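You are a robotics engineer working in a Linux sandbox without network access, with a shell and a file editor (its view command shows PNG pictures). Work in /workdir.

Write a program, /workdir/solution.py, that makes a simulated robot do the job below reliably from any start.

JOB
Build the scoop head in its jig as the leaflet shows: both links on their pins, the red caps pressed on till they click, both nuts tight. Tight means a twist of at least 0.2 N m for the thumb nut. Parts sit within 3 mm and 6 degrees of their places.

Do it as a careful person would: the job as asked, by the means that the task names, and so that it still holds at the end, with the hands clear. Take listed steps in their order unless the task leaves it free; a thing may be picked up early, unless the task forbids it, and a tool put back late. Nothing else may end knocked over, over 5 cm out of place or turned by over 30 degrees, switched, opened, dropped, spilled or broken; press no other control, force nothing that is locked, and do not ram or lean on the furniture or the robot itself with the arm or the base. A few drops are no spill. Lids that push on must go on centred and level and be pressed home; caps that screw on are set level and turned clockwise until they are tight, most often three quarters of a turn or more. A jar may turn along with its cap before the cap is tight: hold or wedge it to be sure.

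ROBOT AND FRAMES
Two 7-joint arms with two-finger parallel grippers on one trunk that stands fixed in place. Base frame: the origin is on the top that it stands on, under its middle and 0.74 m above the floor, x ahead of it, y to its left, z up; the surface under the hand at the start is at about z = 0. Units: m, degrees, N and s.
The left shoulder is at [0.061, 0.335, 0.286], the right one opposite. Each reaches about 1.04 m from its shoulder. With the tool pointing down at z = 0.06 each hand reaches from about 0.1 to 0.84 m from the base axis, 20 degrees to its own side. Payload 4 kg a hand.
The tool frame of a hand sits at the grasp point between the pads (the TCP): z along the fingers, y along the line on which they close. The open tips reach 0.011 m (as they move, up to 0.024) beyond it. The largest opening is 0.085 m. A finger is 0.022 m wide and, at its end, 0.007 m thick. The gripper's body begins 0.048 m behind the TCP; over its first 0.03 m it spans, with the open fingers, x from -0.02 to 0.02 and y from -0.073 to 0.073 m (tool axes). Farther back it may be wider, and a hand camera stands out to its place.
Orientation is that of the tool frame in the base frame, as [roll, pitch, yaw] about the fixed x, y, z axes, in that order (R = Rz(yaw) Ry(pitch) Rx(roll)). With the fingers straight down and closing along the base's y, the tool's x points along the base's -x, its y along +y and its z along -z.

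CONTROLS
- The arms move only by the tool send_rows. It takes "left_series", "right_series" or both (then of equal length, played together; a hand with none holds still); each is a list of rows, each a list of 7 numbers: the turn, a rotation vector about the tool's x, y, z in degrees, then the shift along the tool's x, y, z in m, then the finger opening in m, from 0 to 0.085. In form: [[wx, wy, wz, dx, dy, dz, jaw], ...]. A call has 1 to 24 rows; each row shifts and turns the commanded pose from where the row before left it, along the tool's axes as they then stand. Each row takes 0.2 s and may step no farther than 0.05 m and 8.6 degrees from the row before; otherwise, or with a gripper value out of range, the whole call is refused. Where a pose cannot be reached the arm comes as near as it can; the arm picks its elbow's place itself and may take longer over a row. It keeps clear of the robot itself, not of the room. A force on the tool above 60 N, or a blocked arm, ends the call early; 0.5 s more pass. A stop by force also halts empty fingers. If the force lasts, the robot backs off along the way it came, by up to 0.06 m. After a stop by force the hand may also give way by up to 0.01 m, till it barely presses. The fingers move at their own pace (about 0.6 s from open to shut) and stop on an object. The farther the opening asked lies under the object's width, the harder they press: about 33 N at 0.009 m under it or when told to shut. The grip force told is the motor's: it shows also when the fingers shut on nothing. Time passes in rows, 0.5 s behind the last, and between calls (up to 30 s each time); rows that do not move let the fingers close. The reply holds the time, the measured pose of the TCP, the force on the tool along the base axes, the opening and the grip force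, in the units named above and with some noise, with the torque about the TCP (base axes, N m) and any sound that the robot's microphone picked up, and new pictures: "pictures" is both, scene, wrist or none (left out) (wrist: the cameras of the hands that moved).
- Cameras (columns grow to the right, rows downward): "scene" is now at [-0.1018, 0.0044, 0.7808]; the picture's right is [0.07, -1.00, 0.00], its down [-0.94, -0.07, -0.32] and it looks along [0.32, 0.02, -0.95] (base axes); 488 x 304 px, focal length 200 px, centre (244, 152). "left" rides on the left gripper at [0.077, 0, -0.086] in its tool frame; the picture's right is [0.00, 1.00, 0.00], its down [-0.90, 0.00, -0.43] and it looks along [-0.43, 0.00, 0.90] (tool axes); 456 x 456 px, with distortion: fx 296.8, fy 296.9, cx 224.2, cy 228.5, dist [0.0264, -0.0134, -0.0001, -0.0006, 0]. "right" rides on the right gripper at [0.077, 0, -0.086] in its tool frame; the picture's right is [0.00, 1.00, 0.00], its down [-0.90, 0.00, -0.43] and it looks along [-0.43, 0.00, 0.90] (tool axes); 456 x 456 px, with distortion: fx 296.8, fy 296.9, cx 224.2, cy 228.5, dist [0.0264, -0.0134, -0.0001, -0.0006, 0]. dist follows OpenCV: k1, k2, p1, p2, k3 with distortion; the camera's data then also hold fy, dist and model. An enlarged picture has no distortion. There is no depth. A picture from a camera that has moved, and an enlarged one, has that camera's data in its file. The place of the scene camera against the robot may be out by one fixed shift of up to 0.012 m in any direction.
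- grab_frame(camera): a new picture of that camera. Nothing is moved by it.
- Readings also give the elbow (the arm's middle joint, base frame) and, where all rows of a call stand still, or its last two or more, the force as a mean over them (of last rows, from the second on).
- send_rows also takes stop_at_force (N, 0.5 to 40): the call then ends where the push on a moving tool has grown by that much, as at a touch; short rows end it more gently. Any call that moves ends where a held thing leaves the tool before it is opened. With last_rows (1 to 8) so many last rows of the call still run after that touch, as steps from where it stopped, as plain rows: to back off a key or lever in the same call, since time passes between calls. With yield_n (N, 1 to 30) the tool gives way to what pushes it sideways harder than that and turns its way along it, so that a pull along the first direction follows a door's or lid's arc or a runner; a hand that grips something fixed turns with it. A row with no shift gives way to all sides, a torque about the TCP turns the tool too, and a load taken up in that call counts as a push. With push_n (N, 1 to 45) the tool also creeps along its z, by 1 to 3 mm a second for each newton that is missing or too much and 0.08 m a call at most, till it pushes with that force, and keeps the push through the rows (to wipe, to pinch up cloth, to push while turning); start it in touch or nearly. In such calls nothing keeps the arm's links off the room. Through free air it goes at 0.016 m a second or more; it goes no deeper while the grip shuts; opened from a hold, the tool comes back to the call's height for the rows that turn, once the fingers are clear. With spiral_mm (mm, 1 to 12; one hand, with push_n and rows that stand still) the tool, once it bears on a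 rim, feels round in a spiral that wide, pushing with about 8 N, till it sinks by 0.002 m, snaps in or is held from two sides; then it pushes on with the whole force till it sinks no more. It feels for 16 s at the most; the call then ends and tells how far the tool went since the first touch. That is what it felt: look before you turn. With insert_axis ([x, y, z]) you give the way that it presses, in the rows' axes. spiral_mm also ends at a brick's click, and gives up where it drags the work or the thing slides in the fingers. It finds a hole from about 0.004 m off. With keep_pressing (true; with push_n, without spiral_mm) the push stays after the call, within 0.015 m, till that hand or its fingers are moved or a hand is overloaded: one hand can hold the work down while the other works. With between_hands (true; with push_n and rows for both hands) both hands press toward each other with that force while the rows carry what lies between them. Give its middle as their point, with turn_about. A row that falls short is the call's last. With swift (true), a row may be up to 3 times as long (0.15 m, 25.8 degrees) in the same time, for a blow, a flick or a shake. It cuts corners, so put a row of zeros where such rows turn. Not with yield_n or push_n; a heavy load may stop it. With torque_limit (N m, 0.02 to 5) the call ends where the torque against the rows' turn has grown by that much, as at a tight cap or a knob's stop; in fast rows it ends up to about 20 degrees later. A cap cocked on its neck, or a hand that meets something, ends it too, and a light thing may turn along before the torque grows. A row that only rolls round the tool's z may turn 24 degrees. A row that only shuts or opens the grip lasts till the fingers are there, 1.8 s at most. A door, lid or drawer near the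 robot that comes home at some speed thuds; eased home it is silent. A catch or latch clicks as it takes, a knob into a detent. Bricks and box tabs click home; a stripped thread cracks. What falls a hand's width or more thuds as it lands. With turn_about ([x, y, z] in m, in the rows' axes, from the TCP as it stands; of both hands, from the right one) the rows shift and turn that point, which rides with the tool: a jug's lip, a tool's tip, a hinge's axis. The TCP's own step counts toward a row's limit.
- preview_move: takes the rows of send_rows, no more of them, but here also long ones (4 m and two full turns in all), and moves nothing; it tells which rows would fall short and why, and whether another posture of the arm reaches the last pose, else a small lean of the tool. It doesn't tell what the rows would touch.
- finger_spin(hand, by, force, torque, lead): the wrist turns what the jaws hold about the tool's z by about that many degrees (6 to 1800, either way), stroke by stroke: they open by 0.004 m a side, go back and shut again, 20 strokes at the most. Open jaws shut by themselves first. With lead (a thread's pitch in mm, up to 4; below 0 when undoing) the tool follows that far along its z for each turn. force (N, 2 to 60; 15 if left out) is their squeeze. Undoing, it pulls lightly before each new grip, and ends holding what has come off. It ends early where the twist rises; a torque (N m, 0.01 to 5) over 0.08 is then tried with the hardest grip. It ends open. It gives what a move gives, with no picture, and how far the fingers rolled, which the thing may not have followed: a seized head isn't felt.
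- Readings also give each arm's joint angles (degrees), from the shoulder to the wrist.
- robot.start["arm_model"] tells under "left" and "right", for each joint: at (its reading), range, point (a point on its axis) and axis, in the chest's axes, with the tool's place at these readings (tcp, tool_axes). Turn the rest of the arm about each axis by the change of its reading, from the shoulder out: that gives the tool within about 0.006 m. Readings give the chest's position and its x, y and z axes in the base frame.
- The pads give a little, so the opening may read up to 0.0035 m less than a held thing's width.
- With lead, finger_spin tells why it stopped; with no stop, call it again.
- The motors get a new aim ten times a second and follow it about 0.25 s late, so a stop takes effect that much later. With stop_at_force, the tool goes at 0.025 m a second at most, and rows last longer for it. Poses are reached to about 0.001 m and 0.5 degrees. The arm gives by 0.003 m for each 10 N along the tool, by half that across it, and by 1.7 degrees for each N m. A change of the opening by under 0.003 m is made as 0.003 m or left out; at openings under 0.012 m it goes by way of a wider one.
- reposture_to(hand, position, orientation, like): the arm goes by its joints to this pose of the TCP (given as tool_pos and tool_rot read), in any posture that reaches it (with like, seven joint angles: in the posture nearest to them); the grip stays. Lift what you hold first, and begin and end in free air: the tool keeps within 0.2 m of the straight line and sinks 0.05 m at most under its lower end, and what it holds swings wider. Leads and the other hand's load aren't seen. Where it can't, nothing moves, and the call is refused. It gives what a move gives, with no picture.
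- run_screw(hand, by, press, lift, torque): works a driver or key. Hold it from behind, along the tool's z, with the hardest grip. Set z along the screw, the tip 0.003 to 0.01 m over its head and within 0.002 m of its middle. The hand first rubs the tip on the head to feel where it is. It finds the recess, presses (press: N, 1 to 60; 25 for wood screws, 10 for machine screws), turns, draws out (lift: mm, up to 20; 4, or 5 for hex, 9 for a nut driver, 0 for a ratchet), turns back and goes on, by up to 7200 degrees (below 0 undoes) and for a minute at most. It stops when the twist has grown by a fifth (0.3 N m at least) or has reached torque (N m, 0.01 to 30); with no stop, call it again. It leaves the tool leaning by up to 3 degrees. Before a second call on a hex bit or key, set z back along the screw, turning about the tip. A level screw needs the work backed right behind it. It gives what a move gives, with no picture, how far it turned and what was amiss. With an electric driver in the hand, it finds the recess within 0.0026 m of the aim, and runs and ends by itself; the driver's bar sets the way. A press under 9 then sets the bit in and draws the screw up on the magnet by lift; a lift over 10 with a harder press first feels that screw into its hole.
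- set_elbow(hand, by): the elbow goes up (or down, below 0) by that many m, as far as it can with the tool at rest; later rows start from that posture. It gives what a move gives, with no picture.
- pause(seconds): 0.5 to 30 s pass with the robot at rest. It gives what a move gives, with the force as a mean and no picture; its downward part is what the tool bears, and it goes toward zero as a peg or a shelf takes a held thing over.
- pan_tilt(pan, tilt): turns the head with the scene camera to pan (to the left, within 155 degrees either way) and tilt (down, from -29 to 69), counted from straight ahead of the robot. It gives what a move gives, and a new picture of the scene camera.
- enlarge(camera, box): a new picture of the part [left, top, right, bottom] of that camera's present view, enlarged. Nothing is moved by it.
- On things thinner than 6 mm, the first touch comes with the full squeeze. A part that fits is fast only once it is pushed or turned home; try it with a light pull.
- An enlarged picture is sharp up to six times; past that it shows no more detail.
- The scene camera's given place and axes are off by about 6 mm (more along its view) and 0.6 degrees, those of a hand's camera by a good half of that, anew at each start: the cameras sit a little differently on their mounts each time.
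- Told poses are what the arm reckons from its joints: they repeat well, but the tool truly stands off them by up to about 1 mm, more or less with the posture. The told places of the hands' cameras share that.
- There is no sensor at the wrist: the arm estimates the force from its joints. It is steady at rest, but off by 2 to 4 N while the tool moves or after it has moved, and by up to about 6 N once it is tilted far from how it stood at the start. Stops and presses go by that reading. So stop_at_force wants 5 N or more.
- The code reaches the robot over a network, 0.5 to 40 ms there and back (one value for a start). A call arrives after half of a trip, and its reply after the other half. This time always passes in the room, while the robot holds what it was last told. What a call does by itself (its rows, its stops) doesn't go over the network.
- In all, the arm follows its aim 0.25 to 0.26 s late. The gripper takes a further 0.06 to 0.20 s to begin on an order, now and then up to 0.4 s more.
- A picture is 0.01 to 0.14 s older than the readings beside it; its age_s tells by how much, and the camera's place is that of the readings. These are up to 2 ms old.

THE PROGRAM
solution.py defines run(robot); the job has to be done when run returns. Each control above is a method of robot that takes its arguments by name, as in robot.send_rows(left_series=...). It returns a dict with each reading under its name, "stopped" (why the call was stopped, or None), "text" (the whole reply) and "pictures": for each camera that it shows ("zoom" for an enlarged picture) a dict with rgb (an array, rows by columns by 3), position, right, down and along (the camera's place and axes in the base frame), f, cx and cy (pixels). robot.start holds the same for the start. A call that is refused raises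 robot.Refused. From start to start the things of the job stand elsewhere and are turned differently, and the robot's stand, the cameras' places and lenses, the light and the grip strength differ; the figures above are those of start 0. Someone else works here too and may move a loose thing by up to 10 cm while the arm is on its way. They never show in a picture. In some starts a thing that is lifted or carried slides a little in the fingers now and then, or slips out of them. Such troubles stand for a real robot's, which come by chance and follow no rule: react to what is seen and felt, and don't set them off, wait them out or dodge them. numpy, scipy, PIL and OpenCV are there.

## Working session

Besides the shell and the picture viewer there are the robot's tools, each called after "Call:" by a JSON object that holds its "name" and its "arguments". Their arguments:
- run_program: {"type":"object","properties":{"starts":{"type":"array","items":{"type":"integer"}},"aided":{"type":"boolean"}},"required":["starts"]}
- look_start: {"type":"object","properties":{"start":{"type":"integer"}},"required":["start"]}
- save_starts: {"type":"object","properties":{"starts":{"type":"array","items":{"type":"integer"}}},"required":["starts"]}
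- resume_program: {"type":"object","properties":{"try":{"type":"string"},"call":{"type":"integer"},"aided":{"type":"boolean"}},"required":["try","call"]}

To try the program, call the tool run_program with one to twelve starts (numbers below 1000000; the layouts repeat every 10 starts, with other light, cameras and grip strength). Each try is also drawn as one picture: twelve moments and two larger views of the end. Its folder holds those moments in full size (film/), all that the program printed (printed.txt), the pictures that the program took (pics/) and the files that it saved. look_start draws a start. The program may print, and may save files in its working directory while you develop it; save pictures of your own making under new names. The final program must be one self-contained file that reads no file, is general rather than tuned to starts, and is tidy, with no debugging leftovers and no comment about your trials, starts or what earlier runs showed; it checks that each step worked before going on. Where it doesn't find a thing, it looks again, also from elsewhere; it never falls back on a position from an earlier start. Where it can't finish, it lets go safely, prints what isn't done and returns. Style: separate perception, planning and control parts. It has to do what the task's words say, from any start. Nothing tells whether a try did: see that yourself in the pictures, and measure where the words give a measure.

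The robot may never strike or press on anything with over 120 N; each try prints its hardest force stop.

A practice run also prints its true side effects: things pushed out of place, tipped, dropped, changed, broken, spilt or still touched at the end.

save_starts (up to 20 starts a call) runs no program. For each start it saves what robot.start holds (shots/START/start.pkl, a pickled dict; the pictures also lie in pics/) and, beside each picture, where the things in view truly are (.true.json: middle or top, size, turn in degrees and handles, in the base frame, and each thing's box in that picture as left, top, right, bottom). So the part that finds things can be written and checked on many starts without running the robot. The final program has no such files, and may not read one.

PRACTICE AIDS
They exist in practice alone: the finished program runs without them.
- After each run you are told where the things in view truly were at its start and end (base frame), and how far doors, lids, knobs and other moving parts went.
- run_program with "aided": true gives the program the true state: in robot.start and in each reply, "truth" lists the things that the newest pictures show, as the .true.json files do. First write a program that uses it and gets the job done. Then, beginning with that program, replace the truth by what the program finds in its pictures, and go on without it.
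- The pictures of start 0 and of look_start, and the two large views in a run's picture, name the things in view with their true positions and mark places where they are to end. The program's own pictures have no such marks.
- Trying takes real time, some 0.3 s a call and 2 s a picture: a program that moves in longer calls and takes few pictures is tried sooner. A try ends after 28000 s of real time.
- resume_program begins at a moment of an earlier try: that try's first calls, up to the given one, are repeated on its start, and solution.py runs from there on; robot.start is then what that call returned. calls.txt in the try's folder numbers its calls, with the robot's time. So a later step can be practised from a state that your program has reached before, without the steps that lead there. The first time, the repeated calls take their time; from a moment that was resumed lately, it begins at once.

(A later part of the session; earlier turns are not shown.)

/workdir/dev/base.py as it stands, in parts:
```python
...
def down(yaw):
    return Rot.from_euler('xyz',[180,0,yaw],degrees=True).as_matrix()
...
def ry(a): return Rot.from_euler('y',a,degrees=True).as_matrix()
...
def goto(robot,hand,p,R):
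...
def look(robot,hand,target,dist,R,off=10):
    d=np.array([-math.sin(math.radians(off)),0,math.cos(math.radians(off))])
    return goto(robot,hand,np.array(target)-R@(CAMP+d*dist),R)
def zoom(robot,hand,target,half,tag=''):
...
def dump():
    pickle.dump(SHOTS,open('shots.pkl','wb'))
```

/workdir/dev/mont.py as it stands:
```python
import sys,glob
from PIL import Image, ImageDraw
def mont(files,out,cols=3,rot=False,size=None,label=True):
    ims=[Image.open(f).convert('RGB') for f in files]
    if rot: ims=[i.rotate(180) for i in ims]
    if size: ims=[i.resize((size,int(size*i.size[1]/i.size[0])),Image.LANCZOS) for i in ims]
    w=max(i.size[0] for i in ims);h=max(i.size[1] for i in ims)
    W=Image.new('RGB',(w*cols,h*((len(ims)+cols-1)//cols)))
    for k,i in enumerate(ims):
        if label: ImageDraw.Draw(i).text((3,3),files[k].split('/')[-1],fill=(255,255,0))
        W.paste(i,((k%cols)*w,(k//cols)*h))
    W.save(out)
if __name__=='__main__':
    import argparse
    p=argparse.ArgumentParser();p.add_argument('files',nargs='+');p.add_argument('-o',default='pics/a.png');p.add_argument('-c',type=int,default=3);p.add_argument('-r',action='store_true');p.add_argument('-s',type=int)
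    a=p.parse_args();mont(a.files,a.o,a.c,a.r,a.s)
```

View /workdir/pics/a.png

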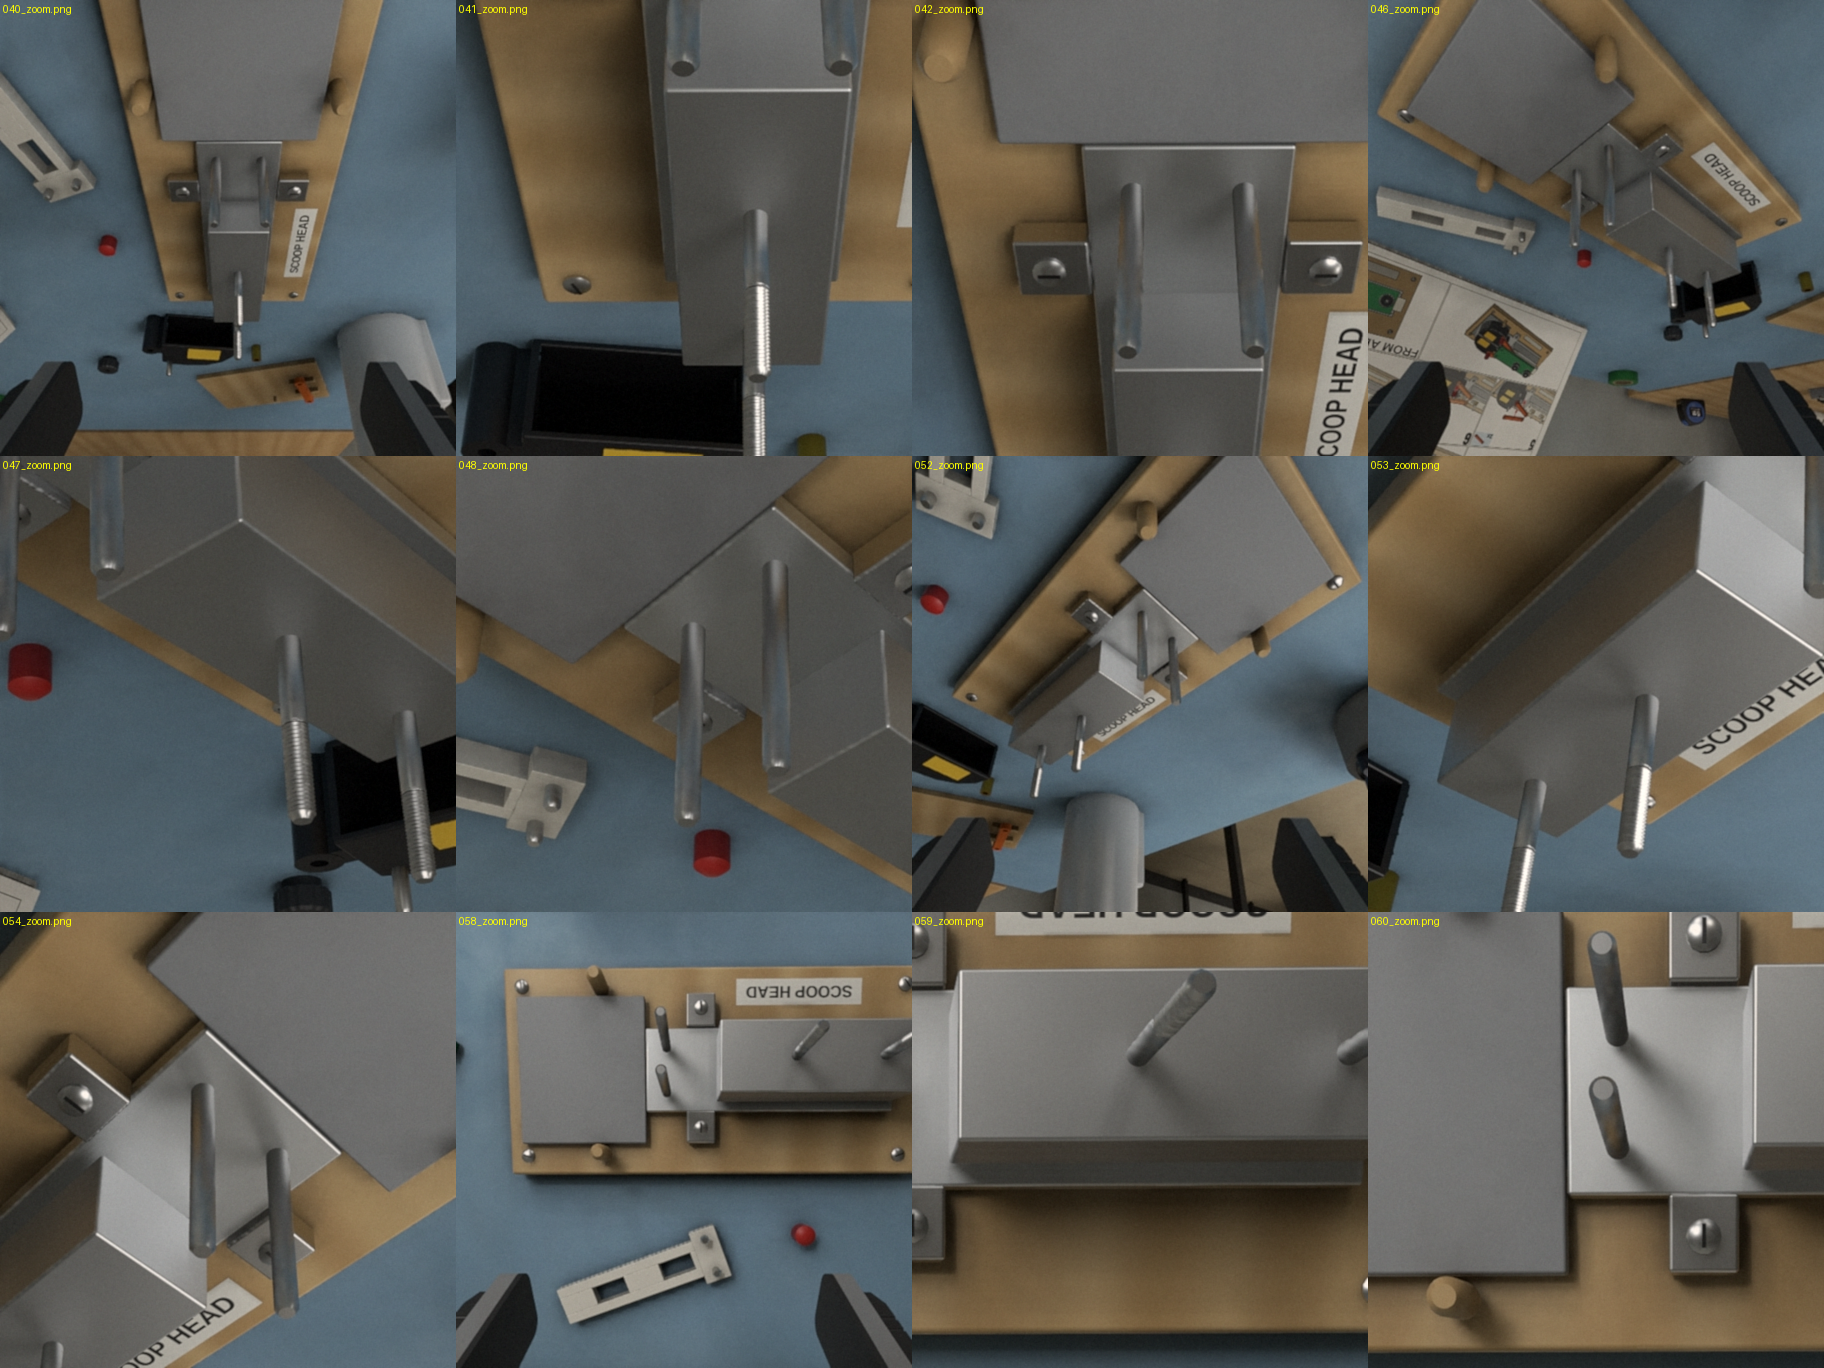

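```bash
cd /workdir; cat dev/base.py > solution.py; cat >> solution.py <<'EOF'
def run(robot):
    goto(robot,'left',[0.3,0.62,0.3],down(180))
    V=((180,20),(180,-25),(270,-25),(90,-20),(225,0),(0,0))
    for name,c,half,vs in (('slider',[0.367,0.056,0.009],0.068,((180,0),(200,-25),(270,-25),(290,0),(100,-10),(180,15))),
                        ('cover',[0.258,-0.123,0.004],0.085,((180,15),(180,-25),(270,-25),(120,0),(0,0))),
                        ('link',[0.212,-0.262,0.019],0.055,((180,15),(180,-35),(100,-20),(90,0),(0,-20),(135,-10))),
                        ('nut',[0.413,-0.381,0.009],0.02,((180,15),(180,-45),(100,-20))),
                        ('cap',[0.336,0.169,0.007],0.02,((230,15),(230,-25))),
                        ('jawL',[0.278,0.311,0.035],0.068,((180,15),(270,-35),(270,10),(200,-25),(320,-20),(0,0),(100,10))),
                        ('bush',[0.213,0.375,0.009],0.025,((270,0),(250,-25))),
                        ):
        for yaw,tilt in vs:
            R=down(yaw)@ry(tilt)
            if look(robot,'right',c,0.23 if name!='jawL' else 0.25,R,off=10) is None: continue
            zoom(robot,'right',c,half,name)
    dump()
EOF
```

```text
(no output)
```

Call:
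{"name": "run_program", "arguments": {"starts": [0]}}

```text
start 0: the program ran to its end; ended at 166 s after 83 calls; force stops 0; side effects: odd insulating tape was pushed out of place; picture: runs/006_start0/film.png
truly, at the start (base frame, m): scoop jaw middle [0.278, 0.311, 0.029], turned -98.0 degrees; scoop jaw middle [0.003, -0.108, 0.029], turned -117.0 degrees; link middle [0.212, -0.262, 0.019], turned -94.0 degrees; slider middle [0.367, 0.056, 0.009], turned -160.0 degrees; cover plate middle [0.258, -0.123, 0.004], turned -117.0 degrees; pin cap middle [0.336, 0.169, 0.007], turned -156.0 degrees; thumb nut middle [0.394, 0.396, 0.009], turned -18.0 degrees; pin cap middle [0.236, -0.092, 0.015], turned 13.0 degrees; thumb nut middle [0.413, -0.381, 0.009], turned -111.0 degrees; scoop leaflet middle [0.559, 0.092, 0.133], turned -94.0 degrees; parts board middle [0.181, 0.483, 0.009], turned -70.0 degrees; insulating tape middle [0.622, 0.545, 0.01], turned -90.0 degrees
truly, at the end (base frame, m): scoop jaw middle [0.278, 0.311, 0.029], turned -98.0 degrees; bush middle [0.201, 0.362, 0.01], turned 47.0 degrees; link middle [0.127, 0.463, 0.019], turned -70.0 degrees; scoop jaw middle [0.003, -0.108, 0.029], turned -117.0 degrees; link middle [0.212, -0.262, 0.019], turned -94.0 degrees; slider middle [0.367, 0.056, 0.009], turned -160.0 degrees; cover plate middle [0.258, -0.123, 0.004], turned -117.0 degrees; thumb nut middle [0.321, 0.443, 0.009], turned 129.0 degrees; parts board middle [0.181, 0.483, 0.009], turned -70.0 degrees; scoop leaflet middle [0.466, 0.499, 0.133], turned -114.0 degrees; insulating tape middle [0.635, 0.687, 0.01], turned -111.0 degrees
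refused [ 0.16176772 -0.262       0.15535287] it found no way there; nothing moved
refused [ 0.33985344 -0.381       0.13455862] it found no way there; nothing moved
refused [0.35190679 0.311      0.18104999] it found no way there; nothing moved
refused [0.278      0.37189645 0.18693562] it found no way there; nothing moved
refused [0.24298401 0.29825522 0.19438715] it found no way there; nothing moved
refused [0.213      0.41206092 0.14950578] it found no way there; nothing moved
```

```bash
cd /workdir; python3 dev/mont.py $(ls runs/006_start0/pics/*zoom.png | head -12) -c 4;  python3 dev/mont.py $(ls runs/006_start0/pics/*zoom.png | tail -n +13) -c 4 -o pics/b.png; cat runs/006_start0/calls.txt | grep reposture | tr '\n' ';'
```

```text
1 2.0 s reposture_to;3 5.3 s reposture_to;6 8.7 s reposture_to;9 19.6 s reposture_to;12 22.9 s reposture_to;15 31.0 s reposture_to;18 37.5 s reposture_to;21 41.2 s reposture_to;24 46.9 s reposture_to;27 54.8 s reposture_to;30 61.5 s reposture_to;33 67.3 s reposture_to;36 74.0 s reposture_to;39 84.3 s reposture_to;42 89.5 s reposture_to;45 95.7 s reposture_to;48 102.4 s reposture_to;51 107.0 s reposture_to;54 112.7 s reposture_to;57 119.7 s reposture_to;60 126.0 s reposture_to;63 135.7 s reposture_to;66 141.4 s reposture_to;69 145.2 s reposture_to;72 157.8 s reposture_to;75 164.7 s reposture_to;
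```

View /workdir/runs/006_start0/film.png

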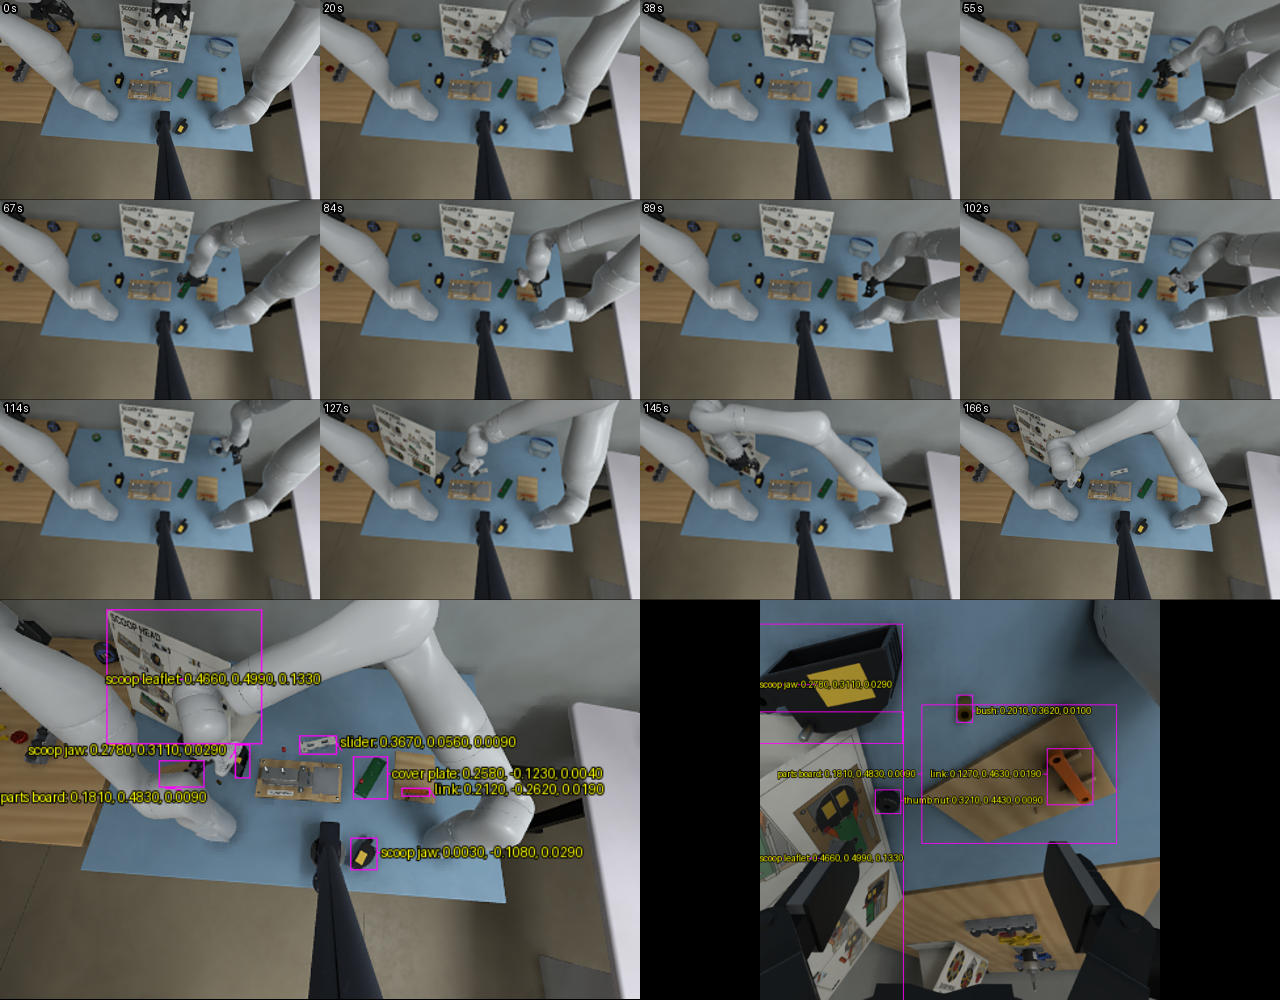

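View /workdir/pics/a.png

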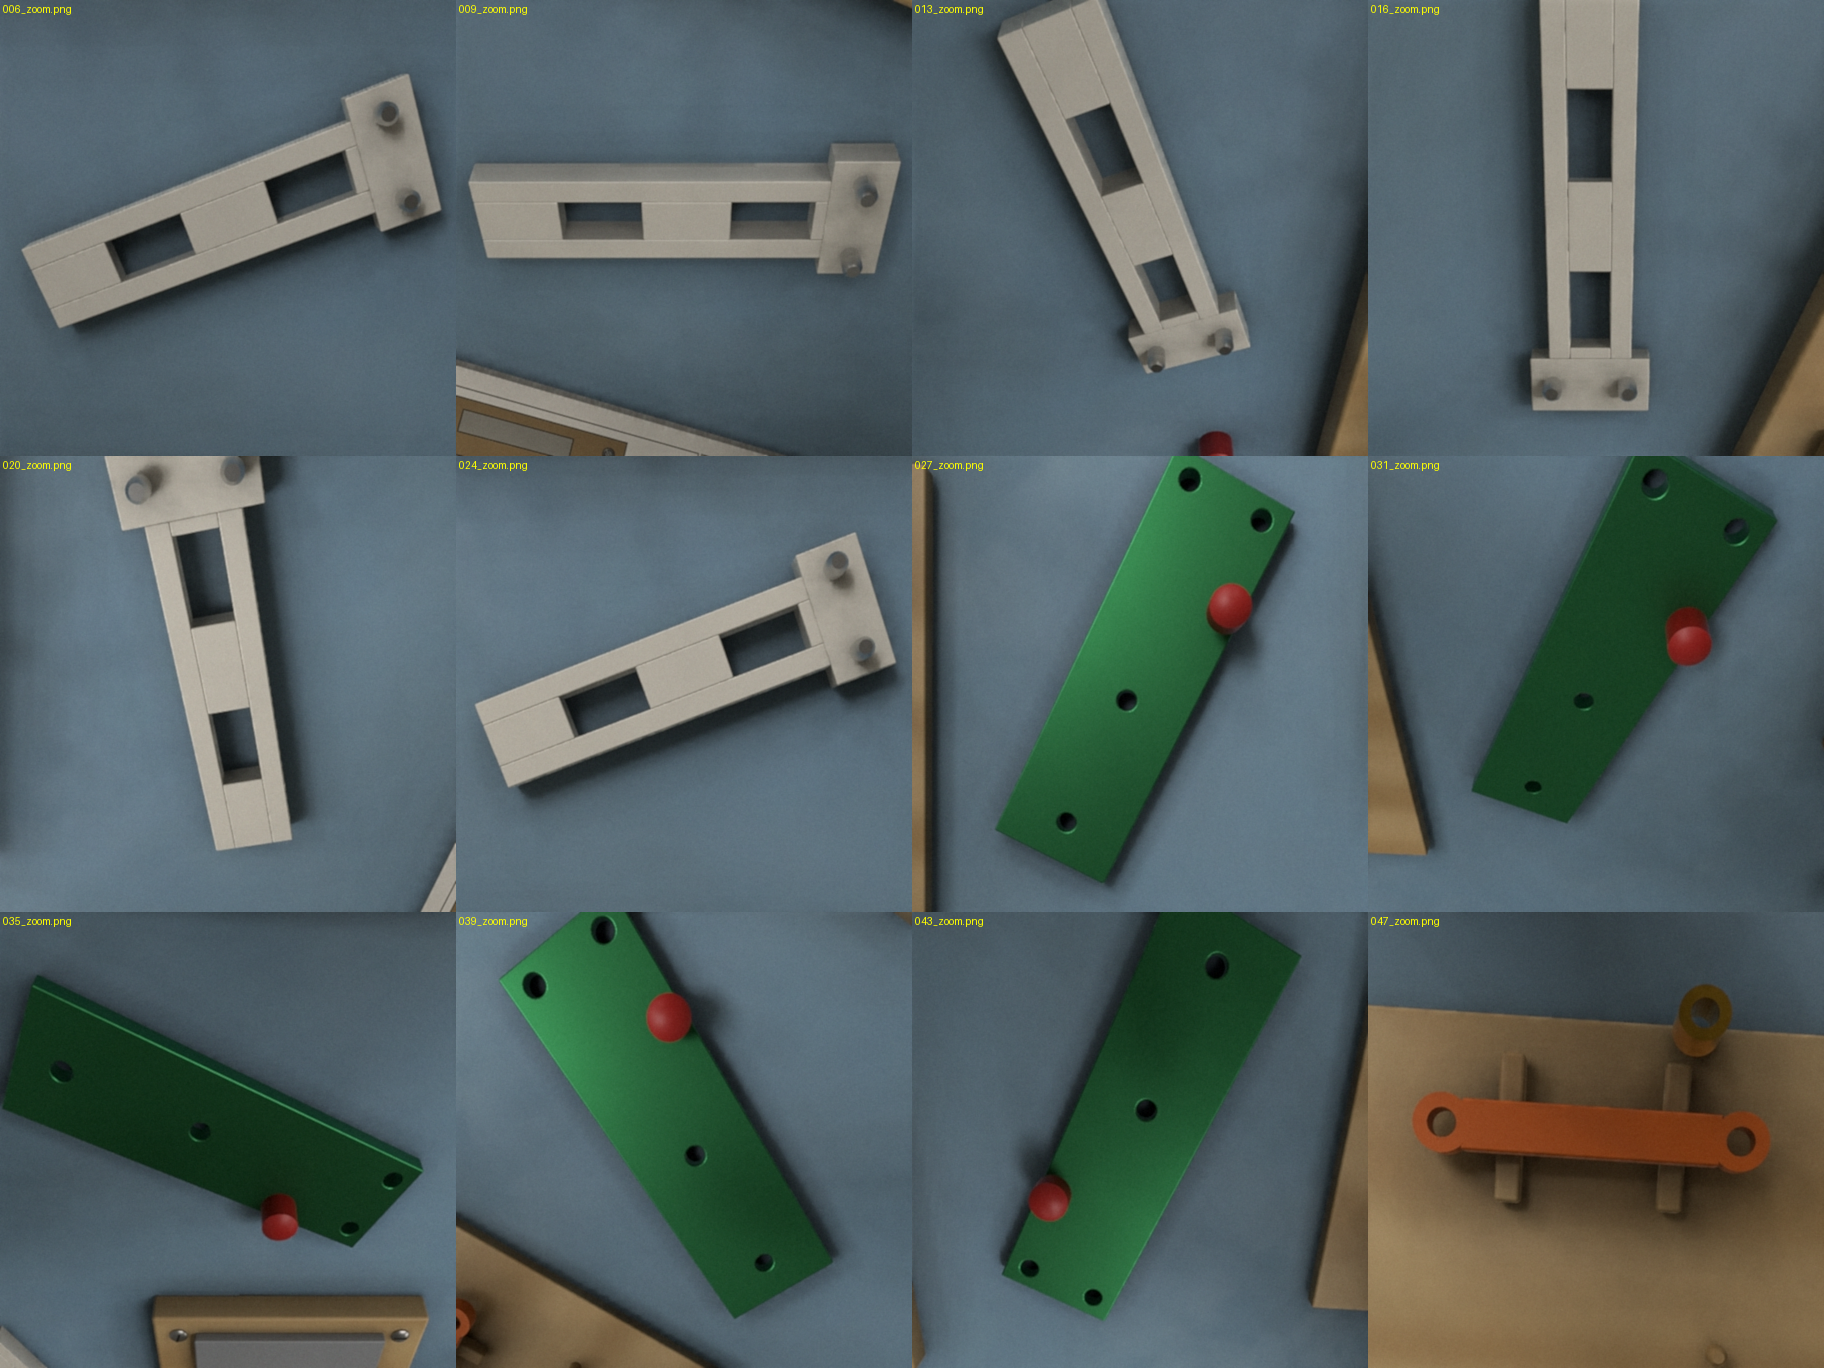

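View /workdir/pics/b.png

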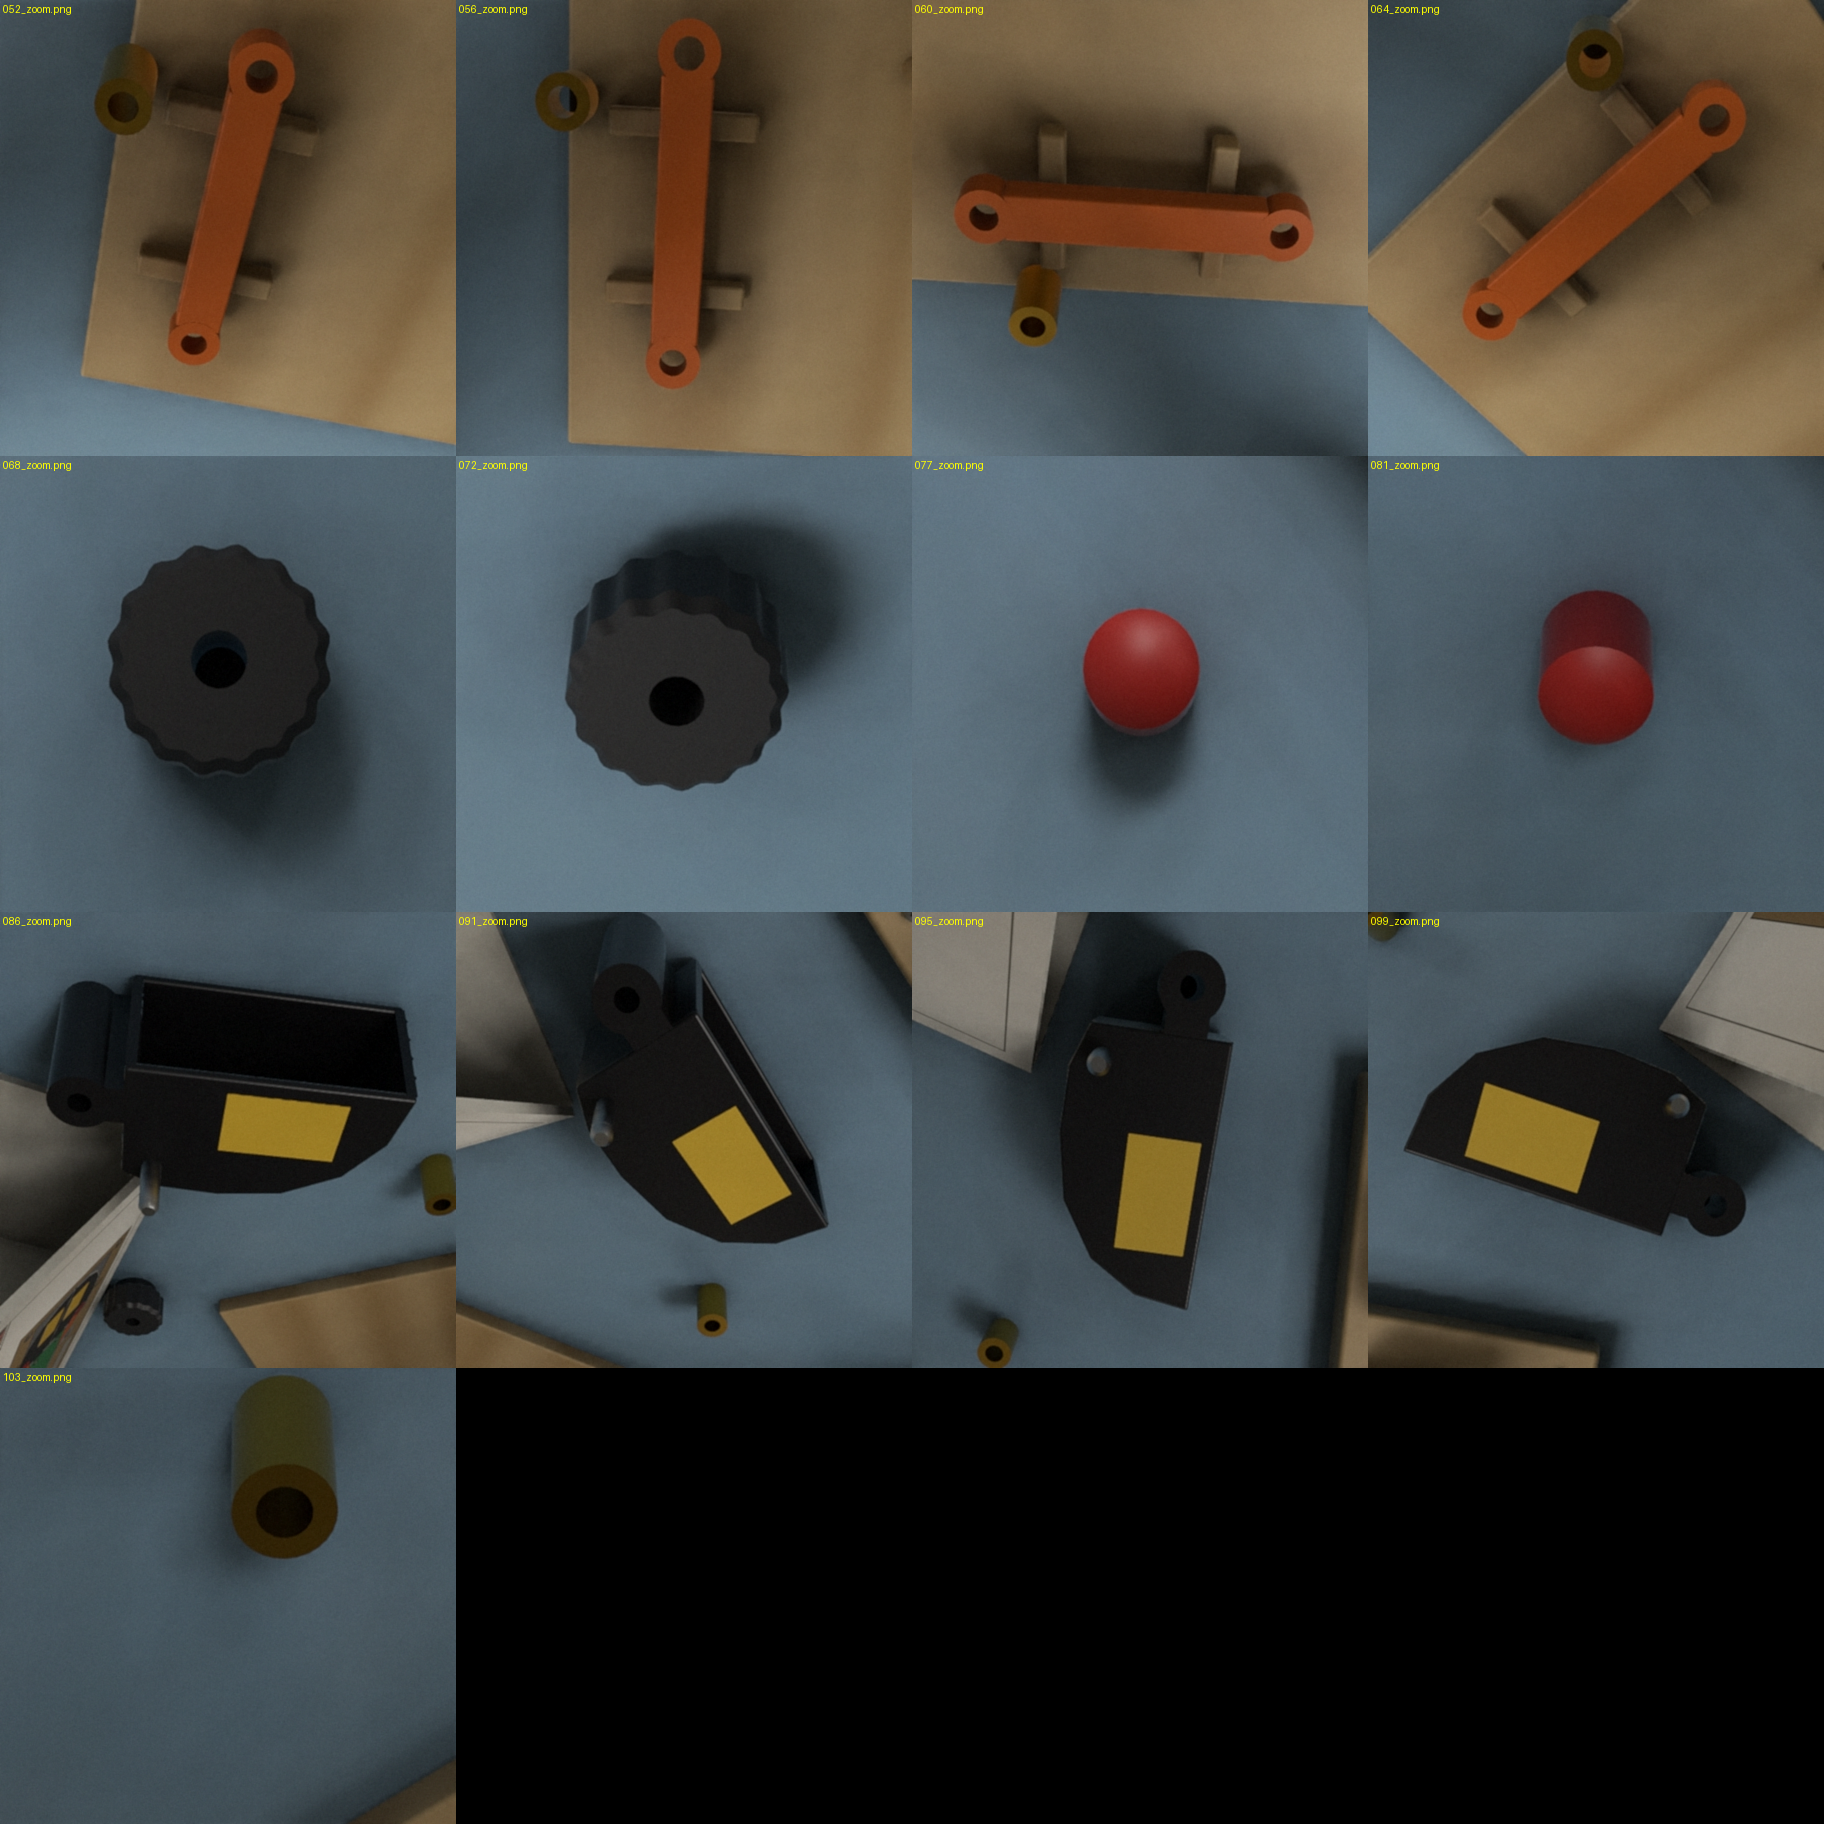

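```bash
cd /workdir; cat > dev/tri.py <<'EOF'
import pickle,numpy as np,glob,os
def load(run):
    S=pickle.load(open(f'/workdir/runs/{run}/shots.pkl','rb'))
    names=[os.path.basename(f)[:3] for f in sorted(glob.glob(f'/workdir/runs/{run}/pics/*zoom.png'))]
    return dict(zip(names,S))
def ray(s,u,v):
    d=s['right']*(u-s['cx'])/s['f']+s['down']*(v-s['cy'])/s['f']+s['along']
    return s['position'],d/np.linalg.norm(d)
def tri(S,obs):
    A=np.zeros((3,3));b=np.zeros(3);L=[]
    for n,u,v in obs:
        o,d=ray(S[n],u%456,v%456); M=np.eye(3)-np.outer(d,d);A+=M;b+=M@o;L.append((M,o))
    p=np.linalg.solve(A,b)
    return p,[round(1000*np.linalg.norm(M@(p-o)),1) for M,o in L]
def onz(S,n,u,v,z):
    o,d=ray(S[n],u%456,v%456); return o+d*(z-o[2])/d[2]
EOF
cd dev; python3 - <<'EOF'
from tri import *
np.set_printoptions(precision=1,suppress=True)
S=load('005_start0')
s=S['006']; print(s['keys'], s['tool_R'].T@(s['position']-s['tool_pos']), s['f'],s['cx'],s['cy'])
for n in S: 
    s=S[n]; print(n, (s['tool_R'].T@(s['position']-s['tool_pos'])*1000), np.round(s['tool_R'].T@s['along']*1000,1),np.round(s['tool_R'].T@s['right']*1000,1), round(s['f'],1)) if s['tag']=='jig' else 0
P={
'pivot far top':[('008',1152,252),('019',215,1170),('042',1127,352),('048',688,822),('054',203,1251),('060',1603,1088)],
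'pivot near top':[('008',1148,105),('019',349,1173),('042',1254,352),('048',778,769),('060',1602,943)],
'pivot far base':[('008',1162,213),('042',1131,191),('048',693,630),('060',1617,1148)],
'stud1 top':[('007',755,161),('012',327,695),('018',1676,765),('041',758,377),('059',1203,985)],
'stud1 base':[('007',693,136),('012',286,626),('041',756,217),('059',1138,1055)],
'stud2 top':[('011',1750,333),('017',1153,846),('047',425,880)],
'block top corner near':[('007',511,44),('018',1760,502),('042',1263,370),('047',240,520),('059',960,971)],
'block top corner far':[('018',1588,502),('042',1115,370),('053',1699,570),('059',958,1138)],
'block top rear far':[('041',684,364),('053',1438,779)],
'plate corner near':[('008',1108,40),('013',772,524),('019',379,1093),('042',1295,147),('060',1567,988)],
'plate corner far':[('008',1115,258),('013',630,681),('019',177,1093),('042',1083,147),('060',1569,1193)],
'pad rear far':[('008',1114,333),('013',575,732),('019',97,1087),('042',997,139),('060',1565,1272)],
'pad front near':[('006',48,78),('058',517,996),('052',1345,578)][:2],
'board front near':[('006',30,40),('058',505,969),('023',492,1126)][:2],
'board front far':[('006',67,254),('058',512,1173),('011',1399,101),('023',632,1242),('046',1378,115)],
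'board rear far':[('006',442,254),('011',1678,362),('017',1071,823),('040',165,301)],
'board rear near':[('011',1819,253),('017',1230,823),('040',309,301)],
'label a':[('006',285,54),('011',1689,152),('017',1235,681),('058',736,979)][::3],
'label b':[('006',286,85),('058',736,1005),('017',1212,681),('011',1689,155)],
'label c':[('006',419,85),('058',862,1003),('017',1205,782),('011',1762,239)],
'tab screw far':[('008',1249,305),('013',694,810),('019',136,1237),('060',1704,1235)],
'tab corner far':[('008',1217,338),('013',651,812),('019',102,1203),('060',1670,1272)],
'tab corner far2':[('008',1283,338),('013',696,854),('019',106,1270),('060',1738,1272)],
'peg far':[('008',1001,376),('019',49,954),('042',938,66),('060',1443,1297)],
'screw rear far':[('012',292,884),('018',1488,868),('041',577,285)],
}
R={k:tri(S,v) for k,v in P.items()}
o=(R['pivot far top'][0]+R['pivot near top'][0])/2; o[2]=0
ex=o-R['stud2 top'][0]; ex[2]=0; ex/=np.linalg.norm(ex); M=np.array([ex,np.cross([0,0,1],ex),[0,0,1]])
print(o*1000,np.degrees(np.arctan2(ex[1],ex[0])))
for k,(p,e) in R.items(): print(k,M@(p-o)*1000,np.array(e))
EOF
```

```text
['stopped', 'text', '1.33 times; it has an f, cx and cy of its own', 'pictures'] [ 0.1  0.  -0.1] 395.4 228.6 301.1
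006 [ 76.1   0.5 -85.7] [-431.7   -0.4  901.9] [  -0.9 1000.    -0.1] 395.4
011 [ 76.    0.  -85.8] [-430.5   -1.2  902.6] [  -1.7 1000.     0.5] 394.2
017 [ 76.5  -0.7 -85.5] [-430.2   -2.2  902.7] [  -1.7 1000.     1.7] 394.3
023 [ 76.6   0.9 -85.8] [-431.9   -1.2  901.9] [  -1.2 1000.1    0.7] 394.3
028 [ 77.1   0.7 -85.7] [-430.7    0.1  902.5] [  -0.6 1000.    -0.5] 394.3
034 [ 77.7  -0.4 -85.9] [-430.1   -0.6  902.8] [  -1.7 1000.    -0.2] 394.3
040 [ 76.9  -0.8 -85.4] [-430.2   -1.3  902.7] [   0.3 1000.     1.6] 394.3
046 [ 76.3  -0.  -85.3] [-430.6   -2.5  902.4] [  -0.5 1000.1    2.6] 394.3
052 [ 76.9  -1.  -85.6] [-430.     0.3  902.8] [  -0.2 1000.    -0.4] 394.3
058 [ 75.8   0.8 -86. ] [-430.8   -0.5  902.5] [  -1.9 1000.    -0.3] 394.3
[227.7  73.9   0. ] -90.1486150633775
pivot far top [-0.2 14.3 76.2] [2.9 1.9 2.1 0.7 3.  3.3]
pivot near top [  0.2 -14.3  76.6] [2.5 2.2 2.6 1.  2.8]
pivot far base [ 0.3 13.7 20.4] [1.5 2.8 0.9 2.1]
stud1 top [-75.7  -0.7  95.7] [2.5 0.6 2.1 2.4 2.1]
stud1 base [-75.8  -1.1  50.9] [1.5 0.5 2.6 1.5]
stud2 top [-125.3    0.    95.5] [1.  1.2 0.4]
block top corner near [-32.6 -19.9  50.5] [2.2 1.8 2.  1.2 2.4]
block top corner far [-33.   20.1  50.8] [0.6 1.2 2.  3.3]
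block top rear far [-147.2   21.2   48.5] [0.2 0.2]
plate corner near [ 12.7 -26.   20.5] [1.9 0.8 1.8 2.4 2.2]
plate corner far [12.8 25.3 20.6] [1.8 0.5 1.7 2.4 2.3]
pad rear far [14.2 45.7 19.3] [1.9 0.7 1.8 2.8 2.4]
pad front near [ 93.6 -47.6  22.8] [0. 0.]
board front near [103.4 -67.3  15.6] [0.2 0.2]
board front far [104.7  63.7  14.6] [0.9 0.6 0.5 2.1 1.3]
board rear far [-169.2   67.7    9.8] [3.4 1.3 0.7 4.5]
board rear near [-164.1  -67.8   15.1] [0.5 2.6 2.3]
label a [-45.1 -60.7  15.7] [0.3 0.3]
label b [-45.6 -43.4  15.6] [1.6 1.2 2.4 0.3]
label c [-126.2  -44.1   16.1] [0.9 1.4 2.5 0.8]
tab screw far [-22.   36.   26.5] [1.6 0.9 2.6 1.5]
tab corner far [-13.7  45.   25.1] [1.4 0.3 2.3 1.1]
tab corner far2 [-31.1  45.1  24.2] [1.4 0.9 2.4 1.3]
peg far [42.4 52.6 36.3] [2.1 1.3 2.5 1.9]
screw rear far [-154.4   54.8   15.2] [1.4 0.8 0.7]
```

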